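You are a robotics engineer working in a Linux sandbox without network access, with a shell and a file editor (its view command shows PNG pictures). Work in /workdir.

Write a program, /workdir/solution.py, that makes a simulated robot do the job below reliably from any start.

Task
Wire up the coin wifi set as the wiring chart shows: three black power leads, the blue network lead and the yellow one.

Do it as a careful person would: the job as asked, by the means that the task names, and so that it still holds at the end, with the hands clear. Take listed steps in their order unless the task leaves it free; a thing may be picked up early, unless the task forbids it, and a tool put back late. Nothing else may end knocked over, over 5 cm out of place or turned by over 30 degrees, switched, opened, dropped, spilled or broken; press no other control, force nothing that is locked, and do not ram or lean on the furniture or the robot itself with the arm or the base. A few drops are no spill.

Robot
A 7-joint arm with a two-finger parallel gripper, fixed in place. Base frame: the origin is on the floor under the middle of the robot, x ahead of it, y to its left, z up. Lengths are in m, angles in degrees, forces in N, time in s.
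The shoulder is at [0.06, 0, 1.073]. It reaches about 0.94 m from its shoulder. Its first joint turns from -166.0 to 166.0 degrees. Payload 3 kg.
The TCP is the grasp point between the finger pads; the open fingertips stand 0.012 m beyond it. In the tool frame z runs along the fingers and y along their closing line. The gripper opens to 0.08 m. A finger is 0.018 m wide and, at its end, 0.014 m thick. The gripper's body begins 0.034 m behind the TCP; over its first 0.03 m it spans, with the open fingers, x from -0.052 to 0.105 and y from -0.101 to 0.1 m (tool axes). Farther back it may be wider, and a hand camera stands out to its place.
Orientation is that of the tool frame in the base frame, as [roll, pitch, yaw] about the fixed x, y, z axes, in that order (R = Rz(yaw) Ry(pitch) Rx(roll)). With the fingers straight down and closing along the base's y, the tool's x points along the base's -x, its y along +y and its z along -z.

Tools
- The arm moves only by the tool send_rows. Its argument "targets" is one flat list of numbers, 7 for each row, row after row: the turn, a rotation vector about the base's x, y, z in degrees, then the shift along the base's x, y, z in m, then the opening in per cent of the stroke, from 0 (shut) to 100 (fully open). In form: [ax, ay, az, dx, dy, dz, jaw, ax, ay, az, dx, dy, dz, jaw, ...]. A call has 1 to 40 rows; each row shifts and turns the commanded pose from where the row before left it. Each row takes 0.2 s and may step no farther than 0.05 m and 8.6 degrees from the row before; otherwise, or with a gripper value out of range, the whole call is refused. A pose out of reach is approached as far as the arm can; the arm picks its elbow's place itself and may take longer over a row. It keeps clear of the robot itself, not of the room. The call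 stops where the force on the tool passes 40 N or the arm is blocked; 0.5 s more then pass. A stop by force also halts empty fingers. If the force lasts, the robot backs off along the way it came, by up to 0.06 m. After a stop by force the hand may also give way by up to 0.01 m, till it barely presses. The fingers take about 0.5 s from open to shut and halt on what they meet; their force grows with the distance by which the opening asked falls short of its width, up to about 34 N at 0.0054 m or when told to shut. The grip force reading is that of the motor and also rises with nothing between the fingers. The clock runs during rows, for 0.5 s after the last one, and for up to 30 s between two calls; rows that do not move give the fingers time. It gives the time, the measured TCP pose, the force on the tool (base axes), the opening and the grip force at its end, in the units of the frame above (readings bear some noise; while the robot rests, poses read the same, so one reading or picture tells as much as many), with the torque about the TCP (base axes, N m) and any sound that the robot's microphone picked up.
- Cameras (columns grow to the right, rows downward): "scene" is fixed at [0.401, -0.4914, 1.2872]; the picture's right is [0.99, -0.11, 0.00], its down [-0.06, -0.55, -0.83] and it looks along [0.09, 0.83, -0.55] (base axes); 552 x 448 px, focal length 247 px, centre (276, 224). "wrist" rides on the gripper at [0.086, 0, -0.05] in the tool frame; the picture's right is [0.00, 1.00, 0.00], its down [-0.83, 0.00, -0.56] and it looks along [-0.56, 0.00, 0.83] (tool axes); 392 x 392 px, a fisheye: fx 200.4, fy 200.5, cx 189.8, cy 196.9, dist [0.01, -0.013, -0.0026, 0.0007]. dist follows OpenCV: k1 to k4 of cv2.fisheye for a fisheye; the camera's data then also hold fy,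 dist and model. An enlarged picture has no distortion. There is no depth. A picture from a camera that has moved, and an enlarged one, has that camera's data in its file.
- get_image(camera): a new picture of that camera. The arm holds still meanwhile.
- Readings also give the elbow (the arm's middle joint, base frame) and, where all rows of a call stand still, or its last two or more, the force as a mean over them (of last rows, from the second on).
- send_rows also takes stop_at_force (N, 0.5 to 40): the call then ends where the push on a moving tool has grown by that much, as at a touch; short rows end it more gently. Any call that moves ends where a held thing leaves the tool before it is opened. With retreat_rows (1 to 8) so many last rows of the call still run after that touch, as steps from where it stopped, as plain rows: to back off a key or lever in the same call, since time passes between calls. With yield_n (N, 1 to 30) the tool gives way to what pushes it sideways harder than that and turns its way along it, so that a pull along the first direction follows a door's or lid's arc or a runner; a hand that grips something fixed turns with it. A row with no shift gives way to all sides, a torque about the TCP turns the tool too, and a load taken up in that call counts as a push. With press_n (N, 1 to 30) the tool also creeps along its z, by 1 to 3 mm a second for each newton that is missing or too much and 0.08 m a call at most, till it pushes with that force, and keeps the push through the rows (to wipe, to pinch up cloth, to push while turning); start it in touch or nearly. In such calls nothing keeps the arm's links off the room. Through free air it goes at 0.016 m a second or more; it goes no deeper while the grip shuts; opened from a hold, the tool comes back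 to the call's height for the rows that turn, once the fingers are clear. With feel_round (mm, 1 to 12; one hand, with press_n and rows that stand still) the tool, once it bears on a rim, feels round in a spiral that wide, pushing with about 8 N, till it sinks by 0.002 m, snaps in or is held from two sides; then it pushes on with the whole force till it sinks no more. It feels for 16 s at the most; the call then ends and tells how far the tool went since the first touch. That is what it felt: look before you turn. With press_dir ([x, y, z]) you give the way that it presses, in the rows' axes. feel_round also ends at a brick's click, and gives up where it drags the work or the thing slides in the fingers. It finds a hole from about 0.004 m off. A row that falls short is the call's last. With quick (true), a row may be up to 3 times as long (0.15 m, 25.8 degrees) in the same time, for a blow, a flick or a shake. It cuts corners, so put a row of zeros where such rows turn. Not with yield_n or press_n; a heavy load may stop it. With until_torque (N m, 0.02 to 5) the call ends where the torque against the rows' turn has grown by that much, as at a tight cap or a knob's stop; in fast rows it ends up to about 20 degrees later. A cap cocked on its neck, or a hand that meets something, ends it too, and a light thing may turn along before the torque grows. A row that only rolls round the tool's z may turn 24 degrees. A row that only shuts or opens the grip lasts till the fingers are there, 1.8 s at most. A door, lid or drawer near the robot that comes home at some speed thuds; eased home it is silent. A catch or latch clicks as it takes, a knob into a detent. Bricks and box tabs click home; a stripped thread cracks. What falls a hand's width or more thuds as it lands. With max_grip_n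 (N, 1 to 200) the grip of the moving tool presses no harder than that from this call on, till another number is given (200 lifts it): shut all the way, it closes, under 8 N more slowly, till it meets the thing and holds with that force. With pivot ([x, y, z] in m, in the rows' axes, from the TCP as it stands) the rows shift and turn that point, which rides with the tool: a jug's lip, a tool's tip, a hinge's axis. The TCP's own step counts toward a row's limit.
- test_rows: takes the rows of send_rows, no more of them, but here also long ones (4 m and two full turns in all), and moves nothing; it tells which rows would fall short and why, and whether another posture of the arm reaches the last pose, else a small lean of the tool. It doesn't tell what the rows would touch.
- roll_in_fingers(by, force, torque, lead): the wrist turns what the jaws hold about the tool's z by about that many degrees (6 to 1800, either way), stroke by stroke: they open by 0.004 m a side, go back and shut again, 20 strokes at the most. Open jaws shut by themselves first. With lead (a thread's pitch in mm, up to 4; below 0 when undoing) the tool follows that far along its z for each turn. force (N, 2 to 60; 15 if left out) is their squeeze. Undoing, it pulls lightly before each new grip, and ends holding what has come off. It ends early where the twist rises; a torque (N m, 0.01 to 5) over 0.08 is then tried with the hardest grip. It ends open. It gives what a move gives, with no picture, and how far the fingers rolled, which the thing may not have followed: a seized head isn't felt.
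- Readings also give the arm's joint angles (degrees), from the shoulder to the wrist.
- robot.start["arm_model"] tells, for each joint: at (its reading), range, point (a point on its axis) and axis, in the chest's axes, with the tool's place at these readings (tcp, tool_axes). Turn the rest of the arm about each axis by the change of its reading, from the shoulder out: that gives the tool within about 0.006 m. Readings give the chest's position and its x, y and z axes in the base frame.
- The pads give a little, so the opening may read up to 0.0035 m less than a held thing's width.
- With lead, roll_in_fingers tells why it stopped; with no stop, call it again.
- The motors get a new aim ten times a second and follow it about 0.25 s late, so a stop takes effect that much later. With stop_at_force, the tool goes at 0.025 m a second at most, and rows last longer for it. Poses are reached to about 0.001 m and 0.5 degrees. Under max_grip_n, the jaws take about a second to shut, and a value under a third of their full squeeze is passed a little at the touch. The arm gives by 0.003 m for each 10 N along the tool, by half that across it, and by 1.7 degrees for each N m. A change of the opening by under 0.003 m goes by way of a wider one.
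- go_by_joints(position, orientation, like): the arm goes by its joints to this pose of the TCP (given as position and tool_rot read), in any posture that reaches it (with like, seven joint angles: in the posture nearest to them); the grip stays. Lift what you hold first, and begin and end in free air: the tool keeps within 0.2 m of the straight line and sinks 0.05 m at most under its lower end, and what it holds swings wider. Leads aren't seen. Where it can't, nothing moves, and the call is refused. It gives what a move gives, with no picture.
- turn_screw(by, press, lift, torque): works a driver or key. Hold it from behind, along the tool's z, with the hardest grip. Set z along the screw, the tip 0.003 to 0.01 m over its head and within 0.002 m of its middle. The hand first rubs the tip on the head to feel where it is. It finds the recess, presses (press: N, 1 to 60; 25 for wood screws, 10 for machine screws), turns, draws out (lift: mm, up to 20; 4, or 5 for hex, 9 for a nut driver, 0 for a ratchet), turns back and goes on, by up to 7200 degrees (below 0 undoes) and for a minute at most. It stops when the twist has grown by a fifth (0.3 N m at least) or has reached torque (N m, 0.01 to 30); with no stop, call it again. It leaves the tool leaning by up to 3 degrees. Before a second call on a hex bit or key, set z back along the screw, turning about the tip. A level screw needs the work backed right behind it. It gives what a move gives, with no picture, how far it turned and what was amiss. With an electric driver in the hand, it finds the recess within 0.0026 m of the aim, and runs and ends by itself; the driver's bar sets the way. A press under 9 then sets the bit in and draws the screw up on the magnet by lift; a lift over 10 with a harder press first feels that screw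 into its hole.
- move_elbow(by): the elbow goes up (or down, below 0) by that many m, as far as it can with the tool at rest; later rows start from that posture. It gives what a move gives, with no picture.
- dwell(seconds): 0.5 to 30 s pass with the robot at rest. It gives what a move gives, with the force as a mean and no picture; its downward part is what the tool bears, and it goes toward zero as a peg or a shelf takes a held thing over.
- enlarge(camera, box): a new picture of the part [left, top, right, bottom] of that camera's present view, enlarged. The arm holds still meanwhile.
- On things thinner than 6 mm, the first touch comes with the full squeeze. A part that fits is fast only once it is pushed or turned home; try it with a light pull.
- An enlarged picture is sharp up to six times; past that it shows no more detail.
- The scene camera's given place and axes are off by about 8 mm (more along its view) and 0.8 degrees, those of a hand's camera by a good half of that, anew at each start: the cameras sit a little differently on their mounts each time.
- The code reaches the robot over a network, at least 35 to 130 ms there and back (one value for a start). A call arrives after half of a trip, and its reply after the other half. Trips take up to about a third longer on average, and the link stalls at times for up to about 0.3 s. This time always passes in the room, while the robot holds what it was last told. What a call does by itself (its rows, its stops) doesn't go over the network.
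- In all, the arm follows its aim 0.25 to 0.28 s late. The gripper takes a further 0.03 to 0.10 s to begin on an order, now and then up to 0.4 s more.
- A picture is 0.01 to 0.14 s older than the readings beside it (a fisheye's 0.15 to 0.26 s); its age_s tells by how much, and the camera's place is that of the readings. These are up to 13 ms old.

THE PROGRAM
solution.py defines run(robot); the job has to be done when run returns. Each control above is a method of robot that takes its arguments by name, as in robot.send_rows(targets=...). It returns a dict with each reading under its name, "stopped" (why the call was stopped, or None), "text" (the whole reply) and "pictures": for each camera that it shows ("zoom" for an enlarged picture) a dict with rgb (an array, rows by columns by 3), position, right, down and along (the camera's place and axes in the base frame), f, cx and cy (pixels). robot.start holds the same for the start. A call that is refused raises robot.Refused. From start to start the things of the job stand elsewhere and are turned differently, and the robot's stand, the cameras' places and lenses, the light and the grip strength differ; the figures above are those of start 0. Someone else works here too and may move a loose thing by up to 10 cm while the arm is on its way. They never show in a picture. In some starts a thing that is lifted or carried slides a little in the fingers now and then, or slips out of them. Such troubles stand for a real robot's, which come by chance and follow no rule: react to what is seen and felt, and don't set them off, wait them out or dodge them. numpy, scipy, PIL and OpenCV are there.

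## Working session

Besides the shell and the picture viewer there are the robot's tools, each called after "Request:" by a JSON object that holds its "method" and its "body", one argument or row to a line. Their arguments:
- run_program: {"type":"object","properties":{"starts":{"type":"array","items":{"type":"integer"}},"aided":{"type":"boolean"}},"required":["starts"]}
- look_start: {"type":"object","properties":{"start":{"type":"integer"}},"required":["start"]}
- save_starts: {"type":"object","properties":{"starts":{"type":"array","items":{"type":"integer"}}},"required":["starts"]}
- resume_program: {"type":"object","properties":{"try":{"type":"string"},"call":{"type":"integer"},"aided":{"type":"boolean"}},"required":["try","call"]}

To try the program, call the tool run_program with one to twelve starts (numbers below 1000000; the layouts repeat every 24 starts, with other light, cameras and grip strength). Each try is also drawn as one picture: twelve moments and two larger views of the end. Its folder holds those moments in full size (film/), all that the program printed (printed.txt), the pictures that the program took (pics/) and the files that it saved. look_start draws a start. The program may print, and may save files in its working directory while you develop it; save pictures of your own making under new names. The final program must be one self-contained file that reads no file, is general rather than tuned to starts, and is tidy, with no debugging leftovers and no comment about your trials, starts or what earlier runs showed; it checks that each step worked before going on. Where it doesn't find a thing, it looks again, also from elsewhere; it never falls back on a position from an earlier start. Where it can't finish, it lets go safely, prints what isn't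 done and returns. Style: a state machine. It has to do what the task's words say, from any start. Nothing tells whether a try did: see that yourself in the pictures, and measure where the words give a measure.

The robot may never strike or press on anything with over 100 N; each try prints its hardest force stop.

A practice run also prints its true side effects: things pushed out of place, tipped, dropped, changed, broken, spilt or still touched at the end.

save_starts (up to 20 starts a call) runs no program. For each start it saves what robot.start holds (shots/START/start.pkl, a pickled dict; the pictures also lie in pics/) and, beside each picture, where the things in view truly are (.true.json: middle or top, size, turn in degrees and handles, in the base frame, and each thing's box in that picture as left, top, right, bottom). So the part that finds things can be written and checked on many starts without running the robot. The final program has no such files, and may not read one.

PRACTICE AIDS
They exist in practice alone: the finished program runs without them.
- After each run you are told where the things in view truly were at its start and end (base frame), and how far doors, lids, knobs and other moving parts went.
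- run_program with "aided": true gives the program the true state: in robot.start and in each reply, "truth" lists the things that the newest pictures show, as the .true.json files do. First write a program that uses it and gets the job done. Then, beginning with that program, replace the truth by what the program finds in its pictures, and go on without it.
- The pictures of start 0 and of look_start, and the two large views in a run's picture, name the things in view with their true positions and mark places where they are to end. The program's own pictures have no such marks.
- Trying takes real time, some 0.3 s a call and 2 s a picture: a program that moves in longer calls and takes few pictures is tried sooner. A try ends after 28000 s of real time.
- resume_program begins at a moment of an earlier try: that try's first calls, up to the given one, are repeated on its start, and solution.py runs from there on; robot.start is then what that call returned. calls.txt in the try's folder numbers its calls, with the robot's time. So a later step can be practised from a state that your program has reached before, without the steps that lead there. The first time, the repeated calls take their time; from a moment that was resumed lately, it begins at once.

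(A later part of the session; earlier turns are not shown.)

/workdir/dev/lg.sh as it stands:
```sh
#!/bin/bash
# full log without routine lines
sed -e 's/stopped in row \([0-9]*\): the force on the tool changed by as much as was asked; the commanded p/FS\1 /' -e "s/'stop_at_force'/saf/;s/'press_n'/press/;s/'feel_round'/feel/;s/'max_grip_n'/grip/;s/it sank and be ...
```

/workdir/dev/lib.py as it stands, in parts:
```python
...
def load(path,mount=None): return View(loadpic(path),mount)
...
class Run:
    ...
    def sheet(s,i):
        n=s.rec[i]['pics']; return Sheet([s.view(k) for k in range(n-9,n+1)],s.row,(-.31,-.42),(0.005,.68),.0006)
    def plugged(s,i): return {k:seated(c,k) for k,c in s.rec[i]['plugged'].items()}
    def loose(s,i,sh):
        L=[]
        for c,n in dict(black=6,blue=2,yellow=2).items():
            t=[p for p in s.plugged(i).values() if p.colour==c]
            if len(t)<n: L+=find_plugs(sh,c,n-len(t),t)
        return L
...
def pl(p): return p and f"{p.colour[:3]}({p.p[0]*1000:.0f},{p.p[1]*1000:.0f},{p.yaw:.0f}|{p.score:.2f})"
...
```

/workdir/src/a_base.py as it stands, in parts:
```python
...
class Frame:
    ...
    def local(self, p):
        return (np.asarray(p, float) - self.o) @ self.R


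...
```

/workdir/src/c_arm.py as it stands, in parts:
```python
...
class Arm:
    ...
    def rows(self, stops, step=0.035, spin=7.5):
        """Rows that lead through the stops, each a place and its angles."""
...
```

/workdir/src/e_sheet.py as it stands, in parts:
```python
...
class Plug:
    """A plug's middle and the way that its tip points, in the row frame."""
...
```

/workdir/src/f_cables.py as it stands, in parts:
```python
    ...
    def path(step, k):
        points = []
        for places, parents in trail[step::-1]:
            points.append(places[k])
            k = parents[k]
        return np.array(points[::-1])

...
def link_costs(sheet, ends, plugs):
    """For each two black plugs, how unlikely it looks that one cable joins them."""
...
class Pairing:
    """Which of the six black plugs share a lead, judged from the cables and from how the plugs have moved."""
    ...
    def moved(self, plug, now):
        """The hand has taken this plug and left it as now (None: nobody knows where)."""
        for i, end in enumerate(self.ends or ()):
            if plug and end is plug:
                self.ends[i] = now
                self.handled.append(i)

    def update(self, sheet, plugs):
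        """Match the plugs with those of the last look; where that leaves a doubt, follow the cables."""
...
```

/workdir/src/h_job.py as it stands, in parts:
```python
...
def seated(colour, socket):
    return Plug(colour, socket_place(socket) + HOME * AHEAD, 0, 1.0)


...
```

```bash
cd /workdir; cut -c1-200 runs/023_start37/log.txt | grep -v "press_n" | head -30; cut -c1-200 runs/024_start32/log.txt | grep -v press_n | head -30; wc -l runs/023_start37/calls.txt; head -3 runs/023_start37/calls.txt
```

```text
RESUME 022_start37:658
PEEK start pic 13 blu(-146,215,-86|0.91) [-146.9  212.5    5.5] 90 [0.74, 0.752]
       23 send {'stop_at_force': 2} [-146.1  215.    23.6] F [-0.1  1.   0. ] 0.0 stopped in row 19: the force on the tool changed by as much as was asked; the commanded po 
TOUCH [-146.1  215.    23.6] [-0.1  1.   0. ]
PRESSED [-146.1  215.1   23.6] [-2.6 -0.7  5.9]
PEEK pressed pic 15 blu(-146,215,-86|0.92) [-146.9  212.5    5.5] 90 [0.74, 0.752]
       35 send {'stop_at_force': 2} [-147.4  214.9   26.4] F [-0.3  0.  -0.3] 0.0002 stopped in row 17: the force on the tool changed by as much as was asked; the commanded po 
TOUCH [-147.4  214.9   26.4] [-0.3  0.  -0.3]
PRESSED [-146.6  214.9   26. ] [ 0.2 -0.   3.5]
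PEEK rolled 1 pic 17 blu(-139,215,-85|0.94) [-139.8  212.5    5.5] 90 [0.74, 0.752]
       53 send {'stop_at_force': 2} [-136.8  215.5   26.8] F [-0.7 -0.4  0.4] 0.0 stopped in row 17: the force on the tool changed by as much as was asked; the commanded po 
TOUCH [-136.8  215.5   26.8] [-0.7 -0.4  0.4]
PRESSED [-136.8  215.5   26.8] [-1.2 -0.5  3.9]
PEEK rolled -1 pic 19 blu(-142,214,-90|0.96) [-143.3  211.8    5.5] 90 [0.74, 0.752]
       69 send {'stop_at_force': 2} [-140.7  213.    26.9] F [0.  0.1 0.6] 0.0 stopped in row 17: the force on the tool changed by as much as was asked; the commanded po 
TOUCH [-140.7  213.    26.9] [0.  0.1 0.6]
PRESSED [-140.6  213.    26.8] [-1.  -0.5  4.2]
PEEK rolled -1 pic 21 blu(-143,214,-88|0.95) [-144.   211.1    5.5] 90 [0.74, 0.752]
81 1040s/87 finish > None 
RESUME 022_start32:785
PEEK start pic 13 yel(-46,228,96|0.85) [-45.6 228.6  11.5] 73 [0.738, 0.767]
       23 send {'stop_at_force': 2} [-45.5 227.5  26.9] F [-1.1 -0.2  1.3] 0.0 stopped in row 17: the force on the tool changed by as much as was asked; the commanded po 
TOUCH [-45.5 227.5  26.9] [-1.1 -0.2  1.3]
PRESSED [-45.3 227.2  26.8] [-1.5 -0.8  5.5]
PEEK pressed pic 15 yel(-47,235,96|0.86) [-47.6 235.6   9.5] 79 [0.738, 0.762]
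       35 send {'stop_at_force': 2} [-44.9 234.6  29.8] F [ 0.5  0.8 -0.1] 0.0 stopped in row 15: the force on the tool changed by as much as was asked; the commanded po 
TOUCH [-44.9 234.6  29.8] [ 0.5  0.8 -0.1]
PRESSED [-44.7 235.9  28.9] [-0.2 -0.9  3.5]
PEEK rolled 1 pic 17 yel(-49,244,85|0.82) [-49.6 245.6   8.5] 82 [0.738, 0.76]
       48 send {} [-53.6 245.6  46.7] F [0.  0.1 0.2] 0.0 stopped in row 5: the force on the tool passed its limit at 40 N (the readings are from af 
       49 send {} [-51.9 245.6  46.2] F [ 0.1  0.3 -0.9] 0.0 stopped in row 1: the force on the tool passed its limit at 40 N (the readings are from af 
       50 send {'stop_at_force': 2} [-51.8 245.5  45.6] F [ 0.1 -0.2  0.2] 0.0 stopped in row 3: the force on the tool changed by as much as was asked; the commanded pos 
TOUCH [-51.8 245.5  45.6] [ 0.1 -0.2  0.2]
PRESSED [-51.2 245.   45. ] [-0.3 -0.1  3.4]
PEEK rolled -1 pic 19 yel(-49,244,86|0.86) [-49.6 245.6   8.5] 82 [0.738, 0.76]
       64 send {} [-51.8 245.2  44.9] F [-0.2 -0.7  0. ] 0.0001 stopped in row 1: the force on the tool passed its limit at 40 N (the readings are from af 
       65 send {'stop_at_force': 2} [-51.8 246.1  45. ] F [-0.8  0.5  0.6] 0.0001 stopped in row 3: the force on the tool changed by as much as was asked; the commanded pos 
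TOUCH [-51.8 246.1  45. ] [-0.8  0.5  0.6]
PRESSED [-51.6 246.2  43.9] [-0.3 -0.1  3.2]
PEEK rolled -1 pic 21 yel(-49,244,86|0.86) [-49.6 245.6   8.5] 82 [0.738, 0.76]
77 1191s/62 finish > None 
739 runs/023_start37/calls.txt
1 1.3 s send_rows
2 4.9 s send_rows
3 5.9 s dwell
```

View /workdir/runs/023_start37/film.png

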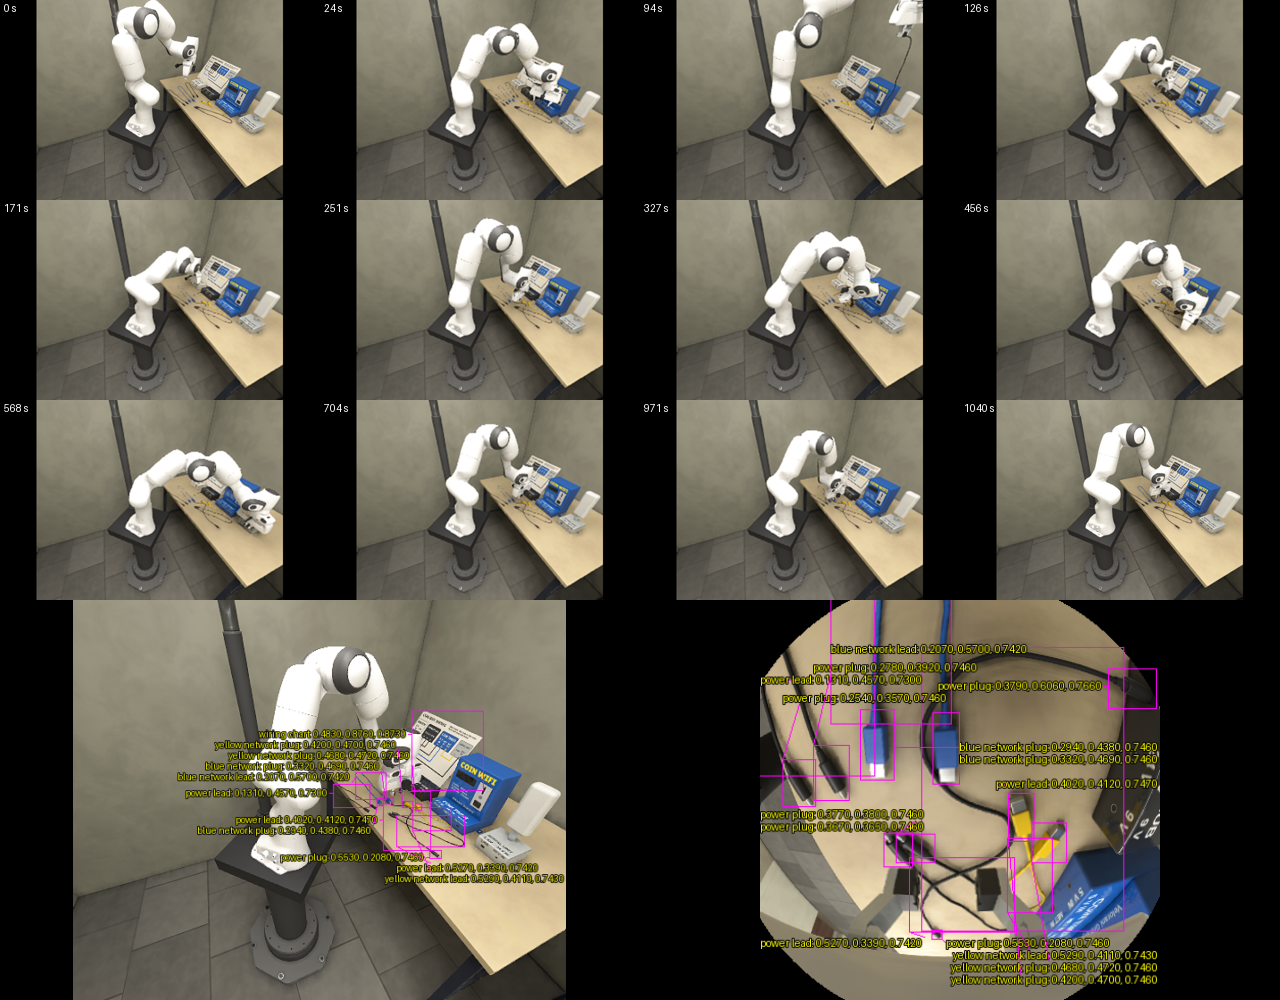

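```bash
cd /workdir && cut -c1-150 runs/023_start37/log.txt | sed -n 6,36p
```

```text
PRESSED [-146.1  215.1   23.6] [-2.6 -0.7  5.9]
PEEK pressed pic 15 blu(-146,215,-86|0.92) [-146.9  212.5    5.5] 90 [0.74, 0.752]
       35 send {'stop_at_force': 2} [-147.4  214.9   26.4] F [-0.3  0.  -0.3] 0.0002 stopped in row 17: the force on the tool changed by as much as wa
TOUCH [-147.4  214.9   26.4] [-0.3  0.  -0.3]
       36 send {'press_n': 4} [-146.6  214.9   26. ] F [ 0.5 -0.5  3.8] 0.0002  
PRESSED [-146.6  214.9   26. ] [ 0.2 -0.   3.5]
       37 send {'press_n': 4} [-143.7  215.2   25.7] F [-3.2 -0.5  6.1] 0.0002  
       38 send {'press_n': 4} [-138.2  215.4   24.5] F [ 0.8 -0.4  1.8] 0.0002  
       39 send {'press_n': 4} [-134.4  215.4   23.6] F [0.5 0.8 2.6] 0.0002  
       40 send {'press_n': 4} [-129.8  215.9   22.9] F [-1.1  1.6  3.3] 0.0002  
       41 send {'press_n': 4} [-125.6  215.7   22. ] F [-0.1  0.1  1.7] 0.0002  
       42 send {'press_n': 4} [-121.1  216.1   21.9] F [-2.   2.   5.9] 0.0002  
PEEK rolled 1 pic 17 blu(-139,215,-85|0.94) [-139.8  212.5    5.5] 90 [0.74, 0.752]
       53 send {'stop_at_force': 2} [-136.8  215.5   26.8] F [-0.7 -0.4  0.4] 0.0 stopped in row 17: the force on the tool changed by as much as was a
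TOUCH [-136.8  215.5   26.8] [-0.7 -0.4  0.4]
       54 send {'press_n': 4} [-136.8  215.5   26.8] F [-1.   0.4  4.6] 0.0  
PRESSED [-136.8  215.5   26.8] [-1.2 -0.5  3.9]
       55 send {'press_n': 4} [-141.1  215.    26.3] F [0.8 0.1 3.6] 0.0  
       56 send {'press_n': 4} [-145.6  214.3   25.3] F [-1.5 -1.2  4.4] 0.0  
       57 send {'press_n': 4} [-150.6  213.7   23.9] F [-0.1 -0.6  0.9] 0.0  
       58 send {'press_n': 4} [-155.   213.6   23.5] F [0.4 0.2 2.8] 0.0  
       59 send {'press_n': 4} [-159.6  213.3   22.4] F [0.8 1.3 1.3] 0.0  
       60 send {'press_n': 4} [-164.6  212.6   20.6] F [-0.8  0.7  0.5] 0.0  
PEEK rolled -1 pic 19 blu(-142,214,-90|0.96) [-143.3  211.8    5.5] 90 [0.74, 0.752]
       69 send {'stop_at_force': 2} [-140.7  213.    26.9] F [0.  0.1 0.6] 0.0 stopped in row 17: the force on the tool changed by as much as was aske
TOUCH [-140.7  213.    26.9] [0.  0.1 0.6]
       70 send {'press_n': 4} [-140.6  213.    26.8] F [-0.8 -0.1  4.3] 0.0  
PRESSED [-140.6  213.    26.8] [-1.  -0.5  4.2]
       71 send {'press_n': 4} [-144.4  213.1   26.3] F [ 1.1 -1.3  4.3] 0.0  
       72 send {'press_n': 4} [-149.3  213.1   24.7] F [-0.7 -0.3  0.5] 0.0  
       73 send {'press_n': 4} [-153.1  213.3   24.1] F [1.6 0.5 3.9] 0.0  
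```

```bash
cd /workdir && dev/lg.sh 022_start32 | grep -e sort_out -e hoist | head -5 | cut -c1-330; cat > dev/t28.py <<'E'
# link costs vs truth for all scans with loose blacks: how often is tracing wrong, and by how much
exec(open('/workdir/dev/lib.py').read())
from multiprocessing import Pool
def work(name):
    r=Run(name); out=[]
    for i,q in enumerate(r.rec):
        if sum(c=='black' for c in q['plugged'].values())==6: break
        T=[t for t in q['truth'] or [] if 'plug' in t['name']]
        if len(T)!=10: continue
        sh=r.sheet(i); P=list(r.plugged(i).values())+r.loose(i,sh); B=[p for p in P if p.colour=='black']
        ids=[min(range(10),key=lambda k:np.linalg.norm(r.row.local(T[k]['centre'])-p.p)) for p in B]
        L=link_costs(sh,B,P)
        out.append(dict(run=name,call=q['call'],ids=ids,L=L,B=[(p.p,p.yaw,p.score) for p in B],plugged=q['plugged'],T=[r.row.local(t['centre']) for t in T]))
    return out
names=[os.path.basename(d) for d in sorted(glob.glob('/workdir/runs/*')) if os.path.exists(d+'/rec.pkl') and '018'<=os.path.basename(d)[:3] and os.path.basename(d)[:3] not in('023','024')]
old=pickle.load(open('/workdir/dev/links.pkl','rb')) if os.path.exists('/workdir/dev/links.pkl') else []
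names=[n for n in names if n not in {o['run'] for o in old}]
with Pool(os.cpu_count()) as p: R=old+sum(p.map(work,names,1),[])
pickle.dump(R,open('/workdir/dev/links.pkl','wb'))
E
nproc; time python3 dev/t28.py
```

```text
44 33s/56 sort_out > choose bla(-46,230,-96|0.70) bla(-165,92,-112|0.68) bla(-202,107,-113|0.67) bla(-172,-9,121|0.63) bla(-86,233,-96|0.56) bla(-149,2,121|0.55) blu(-153,237,-76|0.92) blu(-192,227,-76|0.87) yel(-56,98,93|0.98) yel(-96,93,94|0.97)  margin 25.0
58 64s/74 take > hoist gap 0.0106 held [  2.4   0.  -10.4]
64 104s/126 hoist > carry landing bla(-180,530,96|-3.12)
92 131s/174 sort_out > choose bla(-195,114,-119|0.70) bla(-164,92,-113|0.67) bla(-172,-9,121|0.64) bla(-169,475,93|0.60) bla(-149,2,120|0.53) blu(-192,227,-76|0.88) blu(-153,237,-75|0.65) yel(-56,98,93|0.99) yel(-96,93,94|0.98)  margin 14.7
132 188s/247 sort_out > choose bla(-194,122,-119|0.68) bla(-172,-9,121|0.64) bla(-170,476,86|0.57) bla(-149,2,121|0.54) blu(-192,228,-76|0.87) blu(-153,237,-76|0.77) yel(-56,98,93|0.99) yel(-96,94,94|0.98)  margin 1.1 MISPAIRED
2
real	8m59.696s
user	16m44.535s
sys	0m3.852s
```

```bash
cd /workdir && cat > dev/t29.py <<'E'
exec(open('/workdir/dev/lib.py').read())
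R=pickle.load(open('/workdir/dev/links.pkl','rb')); W=Pairing.WAYS; rows={}
for o in R:
    ids=o['ids']
    if len(ids)<6 or sorted(ids)!=list(range(6)): rows.setdefault(o['run'],[]).append('  -  '); continue
    true=np.array([ids.index(k^1) for k in ids]); k=(W==true).all(1).argmax(); s=o['L'][range(6),W].sum(1)/2
    rows.setdefault(o['run'],[]).append(f"{np.delete(s,k).min()-s[k]:+.0f}({s[k]:.0f})")
for r,v in rows.items(): print(r[:11],' '.join(v))
E
python3 dev/t29.py
```

```text
018_start25 +75(36) +68(44) +66(46) +65(47) +67(46) +58(56) +66(47) +58(57) +66(47) +59(56)
018_start26 +40(74) +40(74) +62(49) +48(63) +31(68) +28(62) +30(57)
018_start28 +74(37) +63(50) +32(61) +27(66) +28(65) +26(67) +20(57)
018_start29 +64(48) +52(59) +52(65) +61(55) +9(45) +8(44) +8(47)
019_start25 +75(37) +67(44) +24(49) +56(43) +34(47) +38(44) +32(45) +10(88)
019_start30 +69(45) +60(55) +37(56) +38(60) +38(64) +53(70) +15(74)
019_start31 +74(38)   -     -     -     -     -     -     -     -     -     -     -     -     -     -     -  
019_start32 +50(32) +49(34)   -   -3(83)   -   -3(83)   -     -   -3(83)   -     -  
019_start33 +55(57) +58(54) +1(74) +2(68) +49(49) +9(56) +9(47)
019_start41 +65(45) +64(47) +64(47)   -     -     -     -     -     -     -     -     -     -     -     -  
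020_start31 +74(38) +64(49)
020_start32 +50(33) +49(34)
021_start25 +75(37) +67(44) +65(47) +38(49)
021_start31 +74(38) +31(46)
021_start32 +50(33) +50(32) +2(45)
021_start41 +64(47) +65(46) +64(47) +51(61)
022_start31 +74(39) +57(56) +16(62) +16(74) +16(62) +28(73)
022_start32 +49(34) +5(48) +3(58) -18(72) -2(57) -7(60) -10(66) +10(52) +10(53) +9(56)
022_start35 +70(44) +53(62) +49(66) +6(71) +18(85) +10(72)
022_start36 +56(62) +48(70) +42(74) +35(79) +12(68) +16(77) +53(67) +11(61) +9(64)
022_start37 +60(54) +18(62) +18(59) +29(51) +32(48) +32(62)
022_start41 +66(45) +64(47) +64(47) +62(50) +53(63) +46(51) +45(49) +34(57) +34(62)
```

```bash
cd /workdir && cat > dev/t30.py <<'E'
exec(open('/workdir/dev/lib.py').read())
r=Run('022_start32'); pr=Pairing(); plugged={}
for i in range(4):
    sh=r.sheet(i); L=r.loose(i,sh); P=list(plugged.values())+L; pr.update(sh,P)
    print(r.rec[i]['call'],[pl(e) for e in pr.ends]); print('  ',[(list(map(int,pr.WAYS[k])),round(float(pr.cost[k]),1)) for k in np.argsort(pr.cost)[:3]])
    def near(x,y): return min(pr.ends,key=lambda p:np.hypot(p.p[0]-x,p.p[1]-y))
    if i==0:
        a,b=near(-.046,.23),near(-.086,.233); plugged['hub 9 V']=seated('black','hub 9 V'); pr.moved(b,Plug('black',[-.18,.53,.006],96)); pr.moved(a,plugged['hub 9 V'])
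    if i==1:
        plugged['hub 5 V']=seated('black','hub 5 V'); pr.moved(near(-.164,.092),plugged['hub 5 V'])
    if i==2: break
E
python3 dev/t30.py; dev/lg.sh 022_start32 | sed -n '/^92/,/^132/p' | cut -c1-200
```

```text
44 ['bla(-46,230,-96|0.70)', 'bla(-165,92,-112|0.68)', 'bla(-202,107,-113|0.67)', 'bla(-172,-9,121|0.63)', 'bla(-86,233,-96|0.56)', 'bla(-149,2,121|0.55)']
   [([4, 2, 1, 5, 0, 3], 0.0), ([1, 0, 3, 2, 5, 4], 25.0), ([1, 0, 5, 4, 3, 2], 25.0)]
92 ['bla(-14,175,0|1.00)', 'bla(-195,114,-119|0.70)', 'bla(-164,92,-113|0.67)', 'bla(-172,-9,121|0.64)', 'bla(-169,475,93|0.60)', 'bla(-149,2,120|0.53)']
   [([4, 2, 1, 5, 0, 3], 0.0), ([2, 4, 0, 5, 1, 3], 14.6), ([1, 0, 4, 5, 2, 3], 21.7)]
132 ['bla(-14,175,0|1.00)', 'bla(-14,275,0|1.00)', 'bla(-194,122,-119|0.68)', 'bla(-172,-9,121|0.64)', 'bla(-170,476,86|0.57)', 'bla(-149,2,121|0.54)']
   [([4, 2, 1, 5, 0, 3], 0.0), ([1, 0, 4, 5, 2, 3], 16.9), ([2, 4, 0, 5, 1, 3], 21.4)]
92 131s/174 sort_out > choose bla(-195,114,-119|0.70) bla(-164,92,-113|0.67) bla(-172,-9,121|0.64) bla(-169,475,93|0.60) bla(-149,2,120|0.53) blu(-192,227,-76|0.88) blu(-153,237,-75|0.65) yel(-56,98,9
96 149s/185 approach > take bla(-164,92,-112|0.67) -> hub 5 V cost 0.1  roll 0 z 13.2
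       102 send {saf: 3} [-163.    94.    13.3] F [ 1.1 -0.9  0.1] 0.02  
       103 send {saf: 3} [-163.8   93.6   13.3] F [-0.  -0.1 -0.8] 0.02  
       104 send {grip: 8} [-163.7   93.6   13.3] F [-0.1  0.2  2.6] 0.0109  
       105 send {grip: 200} [-163.7   93.6   13.3] F [ 0.3 -0.5 -0.4] 0.0106  
106 163s/193 take > carry gap 0.0106 held [ 1.3  0.  -7.3]
113 172s/211 carry > insert true held [ 1.5  0.1 -7.9] tilt 90 pic 46 j [21.4, 32.0, 0.7, 124.0, -0.1, 24.0, 22.1]
       114 send {saf: 16} [-16.2 275.5  33.2] F [-0.5  1.1  0.8] 0.0106 FS17 o snap
       115 send {press: 3} [-16.3 275.5  33.2] F [4.1 0.7 0.8] 0.0106  
       116 send {saf: 14} [-16.2 275.5  33.3] F [-0.6 -0.3  0.4] 0.0106 FS8 os 
       117 send {grip: 200} [-16.3 275.5  32.2] F [-0.2  0.6 -0.1] 0.0196  
132 188s/247 sort_out > choose bla(-194,122,-119|0.68) bla(-172,-9,121|0.64) bla(-170,476,86|0.57) bla(-149,2,121|0.54) blu(-192,228,-76|0.87) blu(-153,237,-76|0.77) yel(-56,98,93|0.99) yel(-96,94,94|
923 1347s/1535 carry > insert true held [ 4.2  0.4 -7.1] tilt 89 pic 328 j [-18.5, 33.4, -6.1, 121.8, 7.4, 24.9, -30.5]
       924 send {saf: 16} [ -17.  -176.5   32.3] F [-0.7  0.6  1.7] 0.0143 FS18 o snap
       925 send {press: 3} [ -17.1 -176.5   32.3] F [ 2.3 -0.   1.5] 0.0143  
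       926 send {saf: 14} [ -17.  -176.5   32.4] F [0.4 0.2 1.2] 0.0143 FS8 os 
942 1364s/1552 sort_out > choose yel(-195,26,88|0.78)  margin 18.7 RAISED [([-195.6, 29.6, 10.5], 78)]
942 1364s/1552 choose > unplug 
       948 send {saf: 3} [ -17.9 -176.3   32.1] F [-0.4 -0.5  0.2] 0.025  
       949 send {saf: 3} [ -16.7 -177.2   32.2] F [-0.6 -0.2 -0.1] 0.025  
       950 send {grip: 8} [ -16.9 -176.8   32.1] F [-1.   1.5  0.6] 0.0148  
       951 send {grip: 200} [ -16.9 -176.8   32. ] F [-0.  -0.4 -0.6] 0.014  
       952 send {} [ -48.8 -177.1   32.9] F [0.2 0.2 0.1] 0.014  pop
952 1383s/1563 unplug > hoist 
       954 send {saf: 5} [-170.  -177.2  418.9] F [-0.8  0.3  0.1] 0.014  
958 1412s/1596 hoist > carry landing yel(-220,110,106|-1.51)
967 1422s/1609 carry > insert true held [ 4.4 -0.2 -6.4] tilt 90 pic 341 j [-16.1, 33.5, -8.4, 121.4, 11.0, 25.8, -32.9]
       968 send {saf: 16} [ -17.  -176.7   32.2] F [-1.7  0.8  0. ] 0.014 FS18 o snap
       969 send {press: 3} [ -17.  -176.8   32.2] F [ 2.   2.  -0.1] 0.014  
       970 send {saf: 14} [ -17.  -176.8   32.4] F [-1.3  1.2  0.1] 0.014 FS8 os 
986 1438s/1630 sort_out > None yel(-202,27,90|0.77)  margin 18.7 RAISED [([-202.6, 30.6, 10.5], 78)]
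```

```bash
cd /workdir && cat src/*.py dev/p_run.py | diff - runs/022_start32/solution.py | head; sed -i 's/^    if i==2: break/    if i==2: break/' dev/t30.py; python3 - <<'E'
exec(open('/workdir/dev/lib.py').read())
R=[o for o in pickle.load(open('/workdir/dev/links.pkl','rb')) if o['run']=='022_start32']
for o in R[:4]: print(o['call'],o['ids']); print(o['L'].round(0))
E
```

```text
44 [1, 5, 4, 2, 0, 3]
[[32. 50. 50. 50. 12. 50.]
 [50. 32. 11. 50. 43. 50.]
 [50. 11. 32. 50. 22. 50.]
 [50. 50. 50. 32. 50. 11.]
 [12. 43. 22. 50. 32. 50.]
 [50. 50. 50. 11. 50. 32.]]
92 [1, 4, 5, 2, 0, 3]
[[32. 29. 19. 50. 20. 50.]
 [29. 32. 17. 50. 24. 50.]
 [19. 17. 32. 50. 23. 50.]
 [50. 50. 50. 32. 50. 11.]
 [20. 24. 23. 50. 32. 50.]
 [50. 50. 50. 11. 50. 32.]]
132 [1, 5, 4, 2, 0, 3]
[[32. 23. 35. 50. 20. 50.]
 [23. 32. 26. 50. 23. 50.]
 [35. 26. 32. 50. 26. 50.]
 [50. 50. 50. 32. 50. 11.]
 [20. 23. 26. 50. 32. 50.]
 [50. 50. 50. 11. 50. 32.]]
160 [1, 4, 5, 2, 0, 3]
[[32. 27. 50. 50. 21. 50.]
 [27. 32. 40. 50. 25. 50.]
 [50. 40. 32. 50. 16. 50.]
 [50. 50. 50. 32. 50. 11.]
 [21. 25. 16. 50. 32. 50.]
 [50. 50. 50. 11. 50. 32.]]
```

```bash
cd /workdir && dev/lg.sh 022_start35 | tail -32 | cut -c1-260; dev/lg.sh 022_start35 | grep -B12 -A3 thud | head -40 | cut -c1-220
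```

```text
       515 send {grip: 200} [-170.8  422.    12.9] F [ 0.1 -0.3  0.2] 0.0113  
      SHED [-171.2  421.8  121.2] [139.9  54.8  -0.3]
518 742s/896 take > hoist gap 0.0113 held [ 1.5  0.  -6.9]
       521 send {saf: 5} [-170.2  300.4  595. ] F [-0.1  0.6  0.5] 0.0112  
527 789s/964 hoist > lay_down landing blu(-210,-40,-99|-0.59)
       530 send {saf: 3} [-220.6  400.    15. ] F [ 0.6  0.1 -0.2] 0.0112  
533 802s/979 lay_down > scan to blu(-220,400,101|-0.66) at [-220.7  399.8]
       535 go_b {'position': [0.3593, 0.3656, 1.1093], 'orientation': [179.6, -25.7, -134.7], 'like': [50.69438210029059, 0, 0, 100, 0, 100, np.float64(5.567848022269118)]} [-96.  119.5 369.1] F [-0.  -0.7  0.1] 0.0794  
547 808s/988 sort_out > choose blu(-207,41,-102|0.98) blu(-226,400,130|0.97) yel(-74,23,78|0.93) yel(-113,31,77|0.93)  margin 25.0 SIDE [[-204.8, 40.6]] RAISED [([-225.9, 399.9, 9.4], 88)]
551 817s/992 approach > take blu(-206,41,-101|0.98) -> modem LAN cost 0.1  roll 0 z 13.2
       557 send {saf: 3} [-204.8   42.9   13.2] F [ 1.5 -0.2 -0.4] 0.0228  
       558 send {saf: 3} [-206.    42.7   13.3] F [ 0.2 -0.2  0.4] 0.0228  
       559 send {grip: 8} [-205.9   42.8   13.4] F [ 0.6 -0.4 -0.3] 0.012  
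       560 send {grip: 200} [-205.9   42.8   13.3] F [-0.  -0.8  0.8] 0.0114  
      SHED [-205.8   43.2  120.6] [-100.5   55.     0.2]
563 835s/1007 take > hoist gap 0.0114 held [ 1.7  0.  -7.3]
       565 send {saf: 5} [-168.9   43.   594.8] F [ 0.7 -1.   0.4] 0.0114  
570 873s/1062 hoist > lay_down landing blu(-210,-40,-99|-0.59)
       573 send {saf: 3} [-133.3  283.3  395. ] F [-0.3 -0.7  0.1] 0.0114  
       574 send {saf: 3} [-133.3  283.3  395. ] F [-0.1  0.3  0.7] 0.0114  
       575 send {saf: 3} [-133.3  283.3  395. ] F [-0.7  0.6 -0.1] 0.0114  
       576 send {saf: 3} [-133.3  283.3  395. ] F [-0.1 -0.4 -0.2] 0.0114  
       577 send {saf: 3} [-133.3  283.3  395. ] F [ 0.6 -0.3 -0.8] 0.0114  
       578 send {saf: 3} [-133.3  283.3  395. ] F [ 0.4 -0.8  0.2] 0.0114  
       579 send {saf: 3} [-133.4  283.3  395. ] F [ 0.1  0.1 -0.6] 0.0114  
       580 send {saf: 3} [-133.3  283.3  395. ] F [-0.2 -0.1 -0.6] 0.0114  
       581 send {saf: 3} [-133.3  283.3  395. ] F [ 0.3  1.1 -0.7] 0.0114  
       582 send {saf: 3} [-133.3  283.3  395. ] F [-0.  -0.6 -0.1] 0.0114  
       583 send {grip: 200} [-133.3  283.3  394.9] F [-0.5  0.6  0.4] 0.0243  thud
585 923s/1093 lay_down > scan to blu(-110,320,66|-1.98) at [-133.3  283.3]
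       587 go_b {'position': [0.3601, 0.3672, 1.1087], 'orientation': [179.7, -26.0, -134.6], 'like': [50.7420458404126, 0, 0, 100, 0, 100, np.float64(5.473558155278511)]} [-94.3 119.8 368.1] F [0.  1.  0.3] 0.0796  
599 931s/1104 sort_out > None blu(-211,115,23|0.93) blu(-49,241,-44|0.86) yel(-74,23,79|0.92) yel(-113,31,77|0.92)  margin 25.0 SIDE [[-206.9, 116.3], [-47.1, 239.2]]
       339 go_b {'position': [0.3609, 0.3659, 1.1083], 'orientation': [180.0, -26.1, -135.3], 'like': [50.56763055050851, 0, 0, 100, 0, 100, np.float64(5.867630550463474)]} [-94.8 118.4 367.7] F [ 0.1 -0.8  0.6] 0.0796  
351 465s/536 sort_out > choose blu(-184,296,-61|0.79) blu(-222,325,-36|0.61) yel(-74,23,79|0.93) yel(-113,31,77|0.92)  margin 25.0 SIDE [[-216.7, 322.8]]
       359 send {saf: 3} [-213.8  357.8   13.9] F [-0.8 -0.6 -0.6] 0.0144  
       360 send {saf: 3} [-213.9  357.8   12.4] F [-0.6  0.6  0.1] 0.0144  
       361 send {grip: 200} [-214.2  357.5   12.4] F [-0.  -0.4  0.5] 0.0036  
361 485s/551 pinch > shift blu(-184,296,-61|0.79) s 42 at [-214.3  357.5] gap 0.0036
       362 send {saf: 5} [-226.3  390.7   47.3] F [ 0.4 -0.2 -0.7] 0.0036  
       363 send {saf: 5} [-192.5  300.1   99.5] F [-0.8  0.4  0.1] 0.0036  
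       364 send {saf: 4} [-193.3  311.7   35.6] F [-0.1 -0.4  0.7] 0.0036 FS8 os 
       365 send {saf: 4} [-193.2  311.1   27.9] F [ 0.4 -1.9  1.6] 0.0036 FS2 os 
       366 send {grip: 200} [-193.   311.2   28. ] F [-0.2  0.9  0. ] 0.0163  
368 504s/591 shift > scan to blu(-190,250,-87|-1.45) at [-193.6  311.5]
       369 send {} [-95.2 120.6 367.8] F [ 0.3 -0.1  0.2] 0.0799  thud
381 509s/605 sort_out > choose blu(-254,327,126|0.84) yel(-113,31,77|0.93) yel(-73,23,79|0.91)  margin 25.0 SIDE [[-252.8, 327.7]] MISSING
381 509s/605 choose > scan 
394 515s/613 scan > check_socket ['hub 9 V']
--
       565 send {saf: 5} [-168.9   43.   594.8] F [ 0.7 -1.   0.4] 0.0114  
570 873s/1062 hoist > lay_down landing blu(-210,-40,-99|-0.59)
       573 send {saf: 3} [-133.3  283.3  395. ] F [-0.3 -0.7  0.1] 0.0114  
       574 send {saf: 3} [-133.3  283.3  395. ] F [-0.1  0.3  0.7] 0.0114  
       575 send {saf: 3} [-133.3  283.3  395. ] F [-0.7  0.6 -0.1] 0.0114  
       576 send {saf: 3} [-133.3  283.3  395. ] F [-0.1 -0.4 -0.2] 0.0114  
       577 send {saf: 3} [-133.3  283.3  395. ] F [ 0.6 -0.3 -0.8] 0.0114  
       578 send {saf: 3} [-133.3  283.3  395. ] F [ 0.4 -0.8  0.2] 0.0114  
       579 send {saf: 3} [-133.4  283.3  395. ] F [ 0.1  0.1 -0.6] 0.0114  
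       580 send {saf: 3} [-133.3  283.3  395. ] F [-0.2 -0.1 -0.6] 0.0114  
       581 send {saf: 3} [-133.3  283.3  395. ] F [ 0.3  1.1 -0.7] 0.0114  
       582 send {saf: 3} [-133.3  283.3  395. ] F [-0.  -0.6 -0.1] 0.0114  
       583 send {grip: 200} [-133.3  283.3  394.9] F [-0.5  0.6  0.4] 0.0243  thud
585 923s/1093 lay_down > scan to blu(-110,320,66|-1.98) at [-133.3  283.3]
       587 go_b {'position': [0.3601, 0.3672, 1.1087], 'orientation': [179.7, -26.0, -134.6], 'like': [50.7420458404126, 0, 0, 100, 0, 100, np.float64(5.473558155278511)]} [-94.3 119.8 368.1] F [0.  1.  0.3] 0.0796  
599 931s/1104 sort_out > None blu(-211,115,23|0.93) blu(-49,241,-44|0.86) yel(-74,23,79|0.92) yel(-113,31,77|0.92)  margin 25.0 SIDE [[-206.9, 116.3], [-47.1, 239.2]]
```

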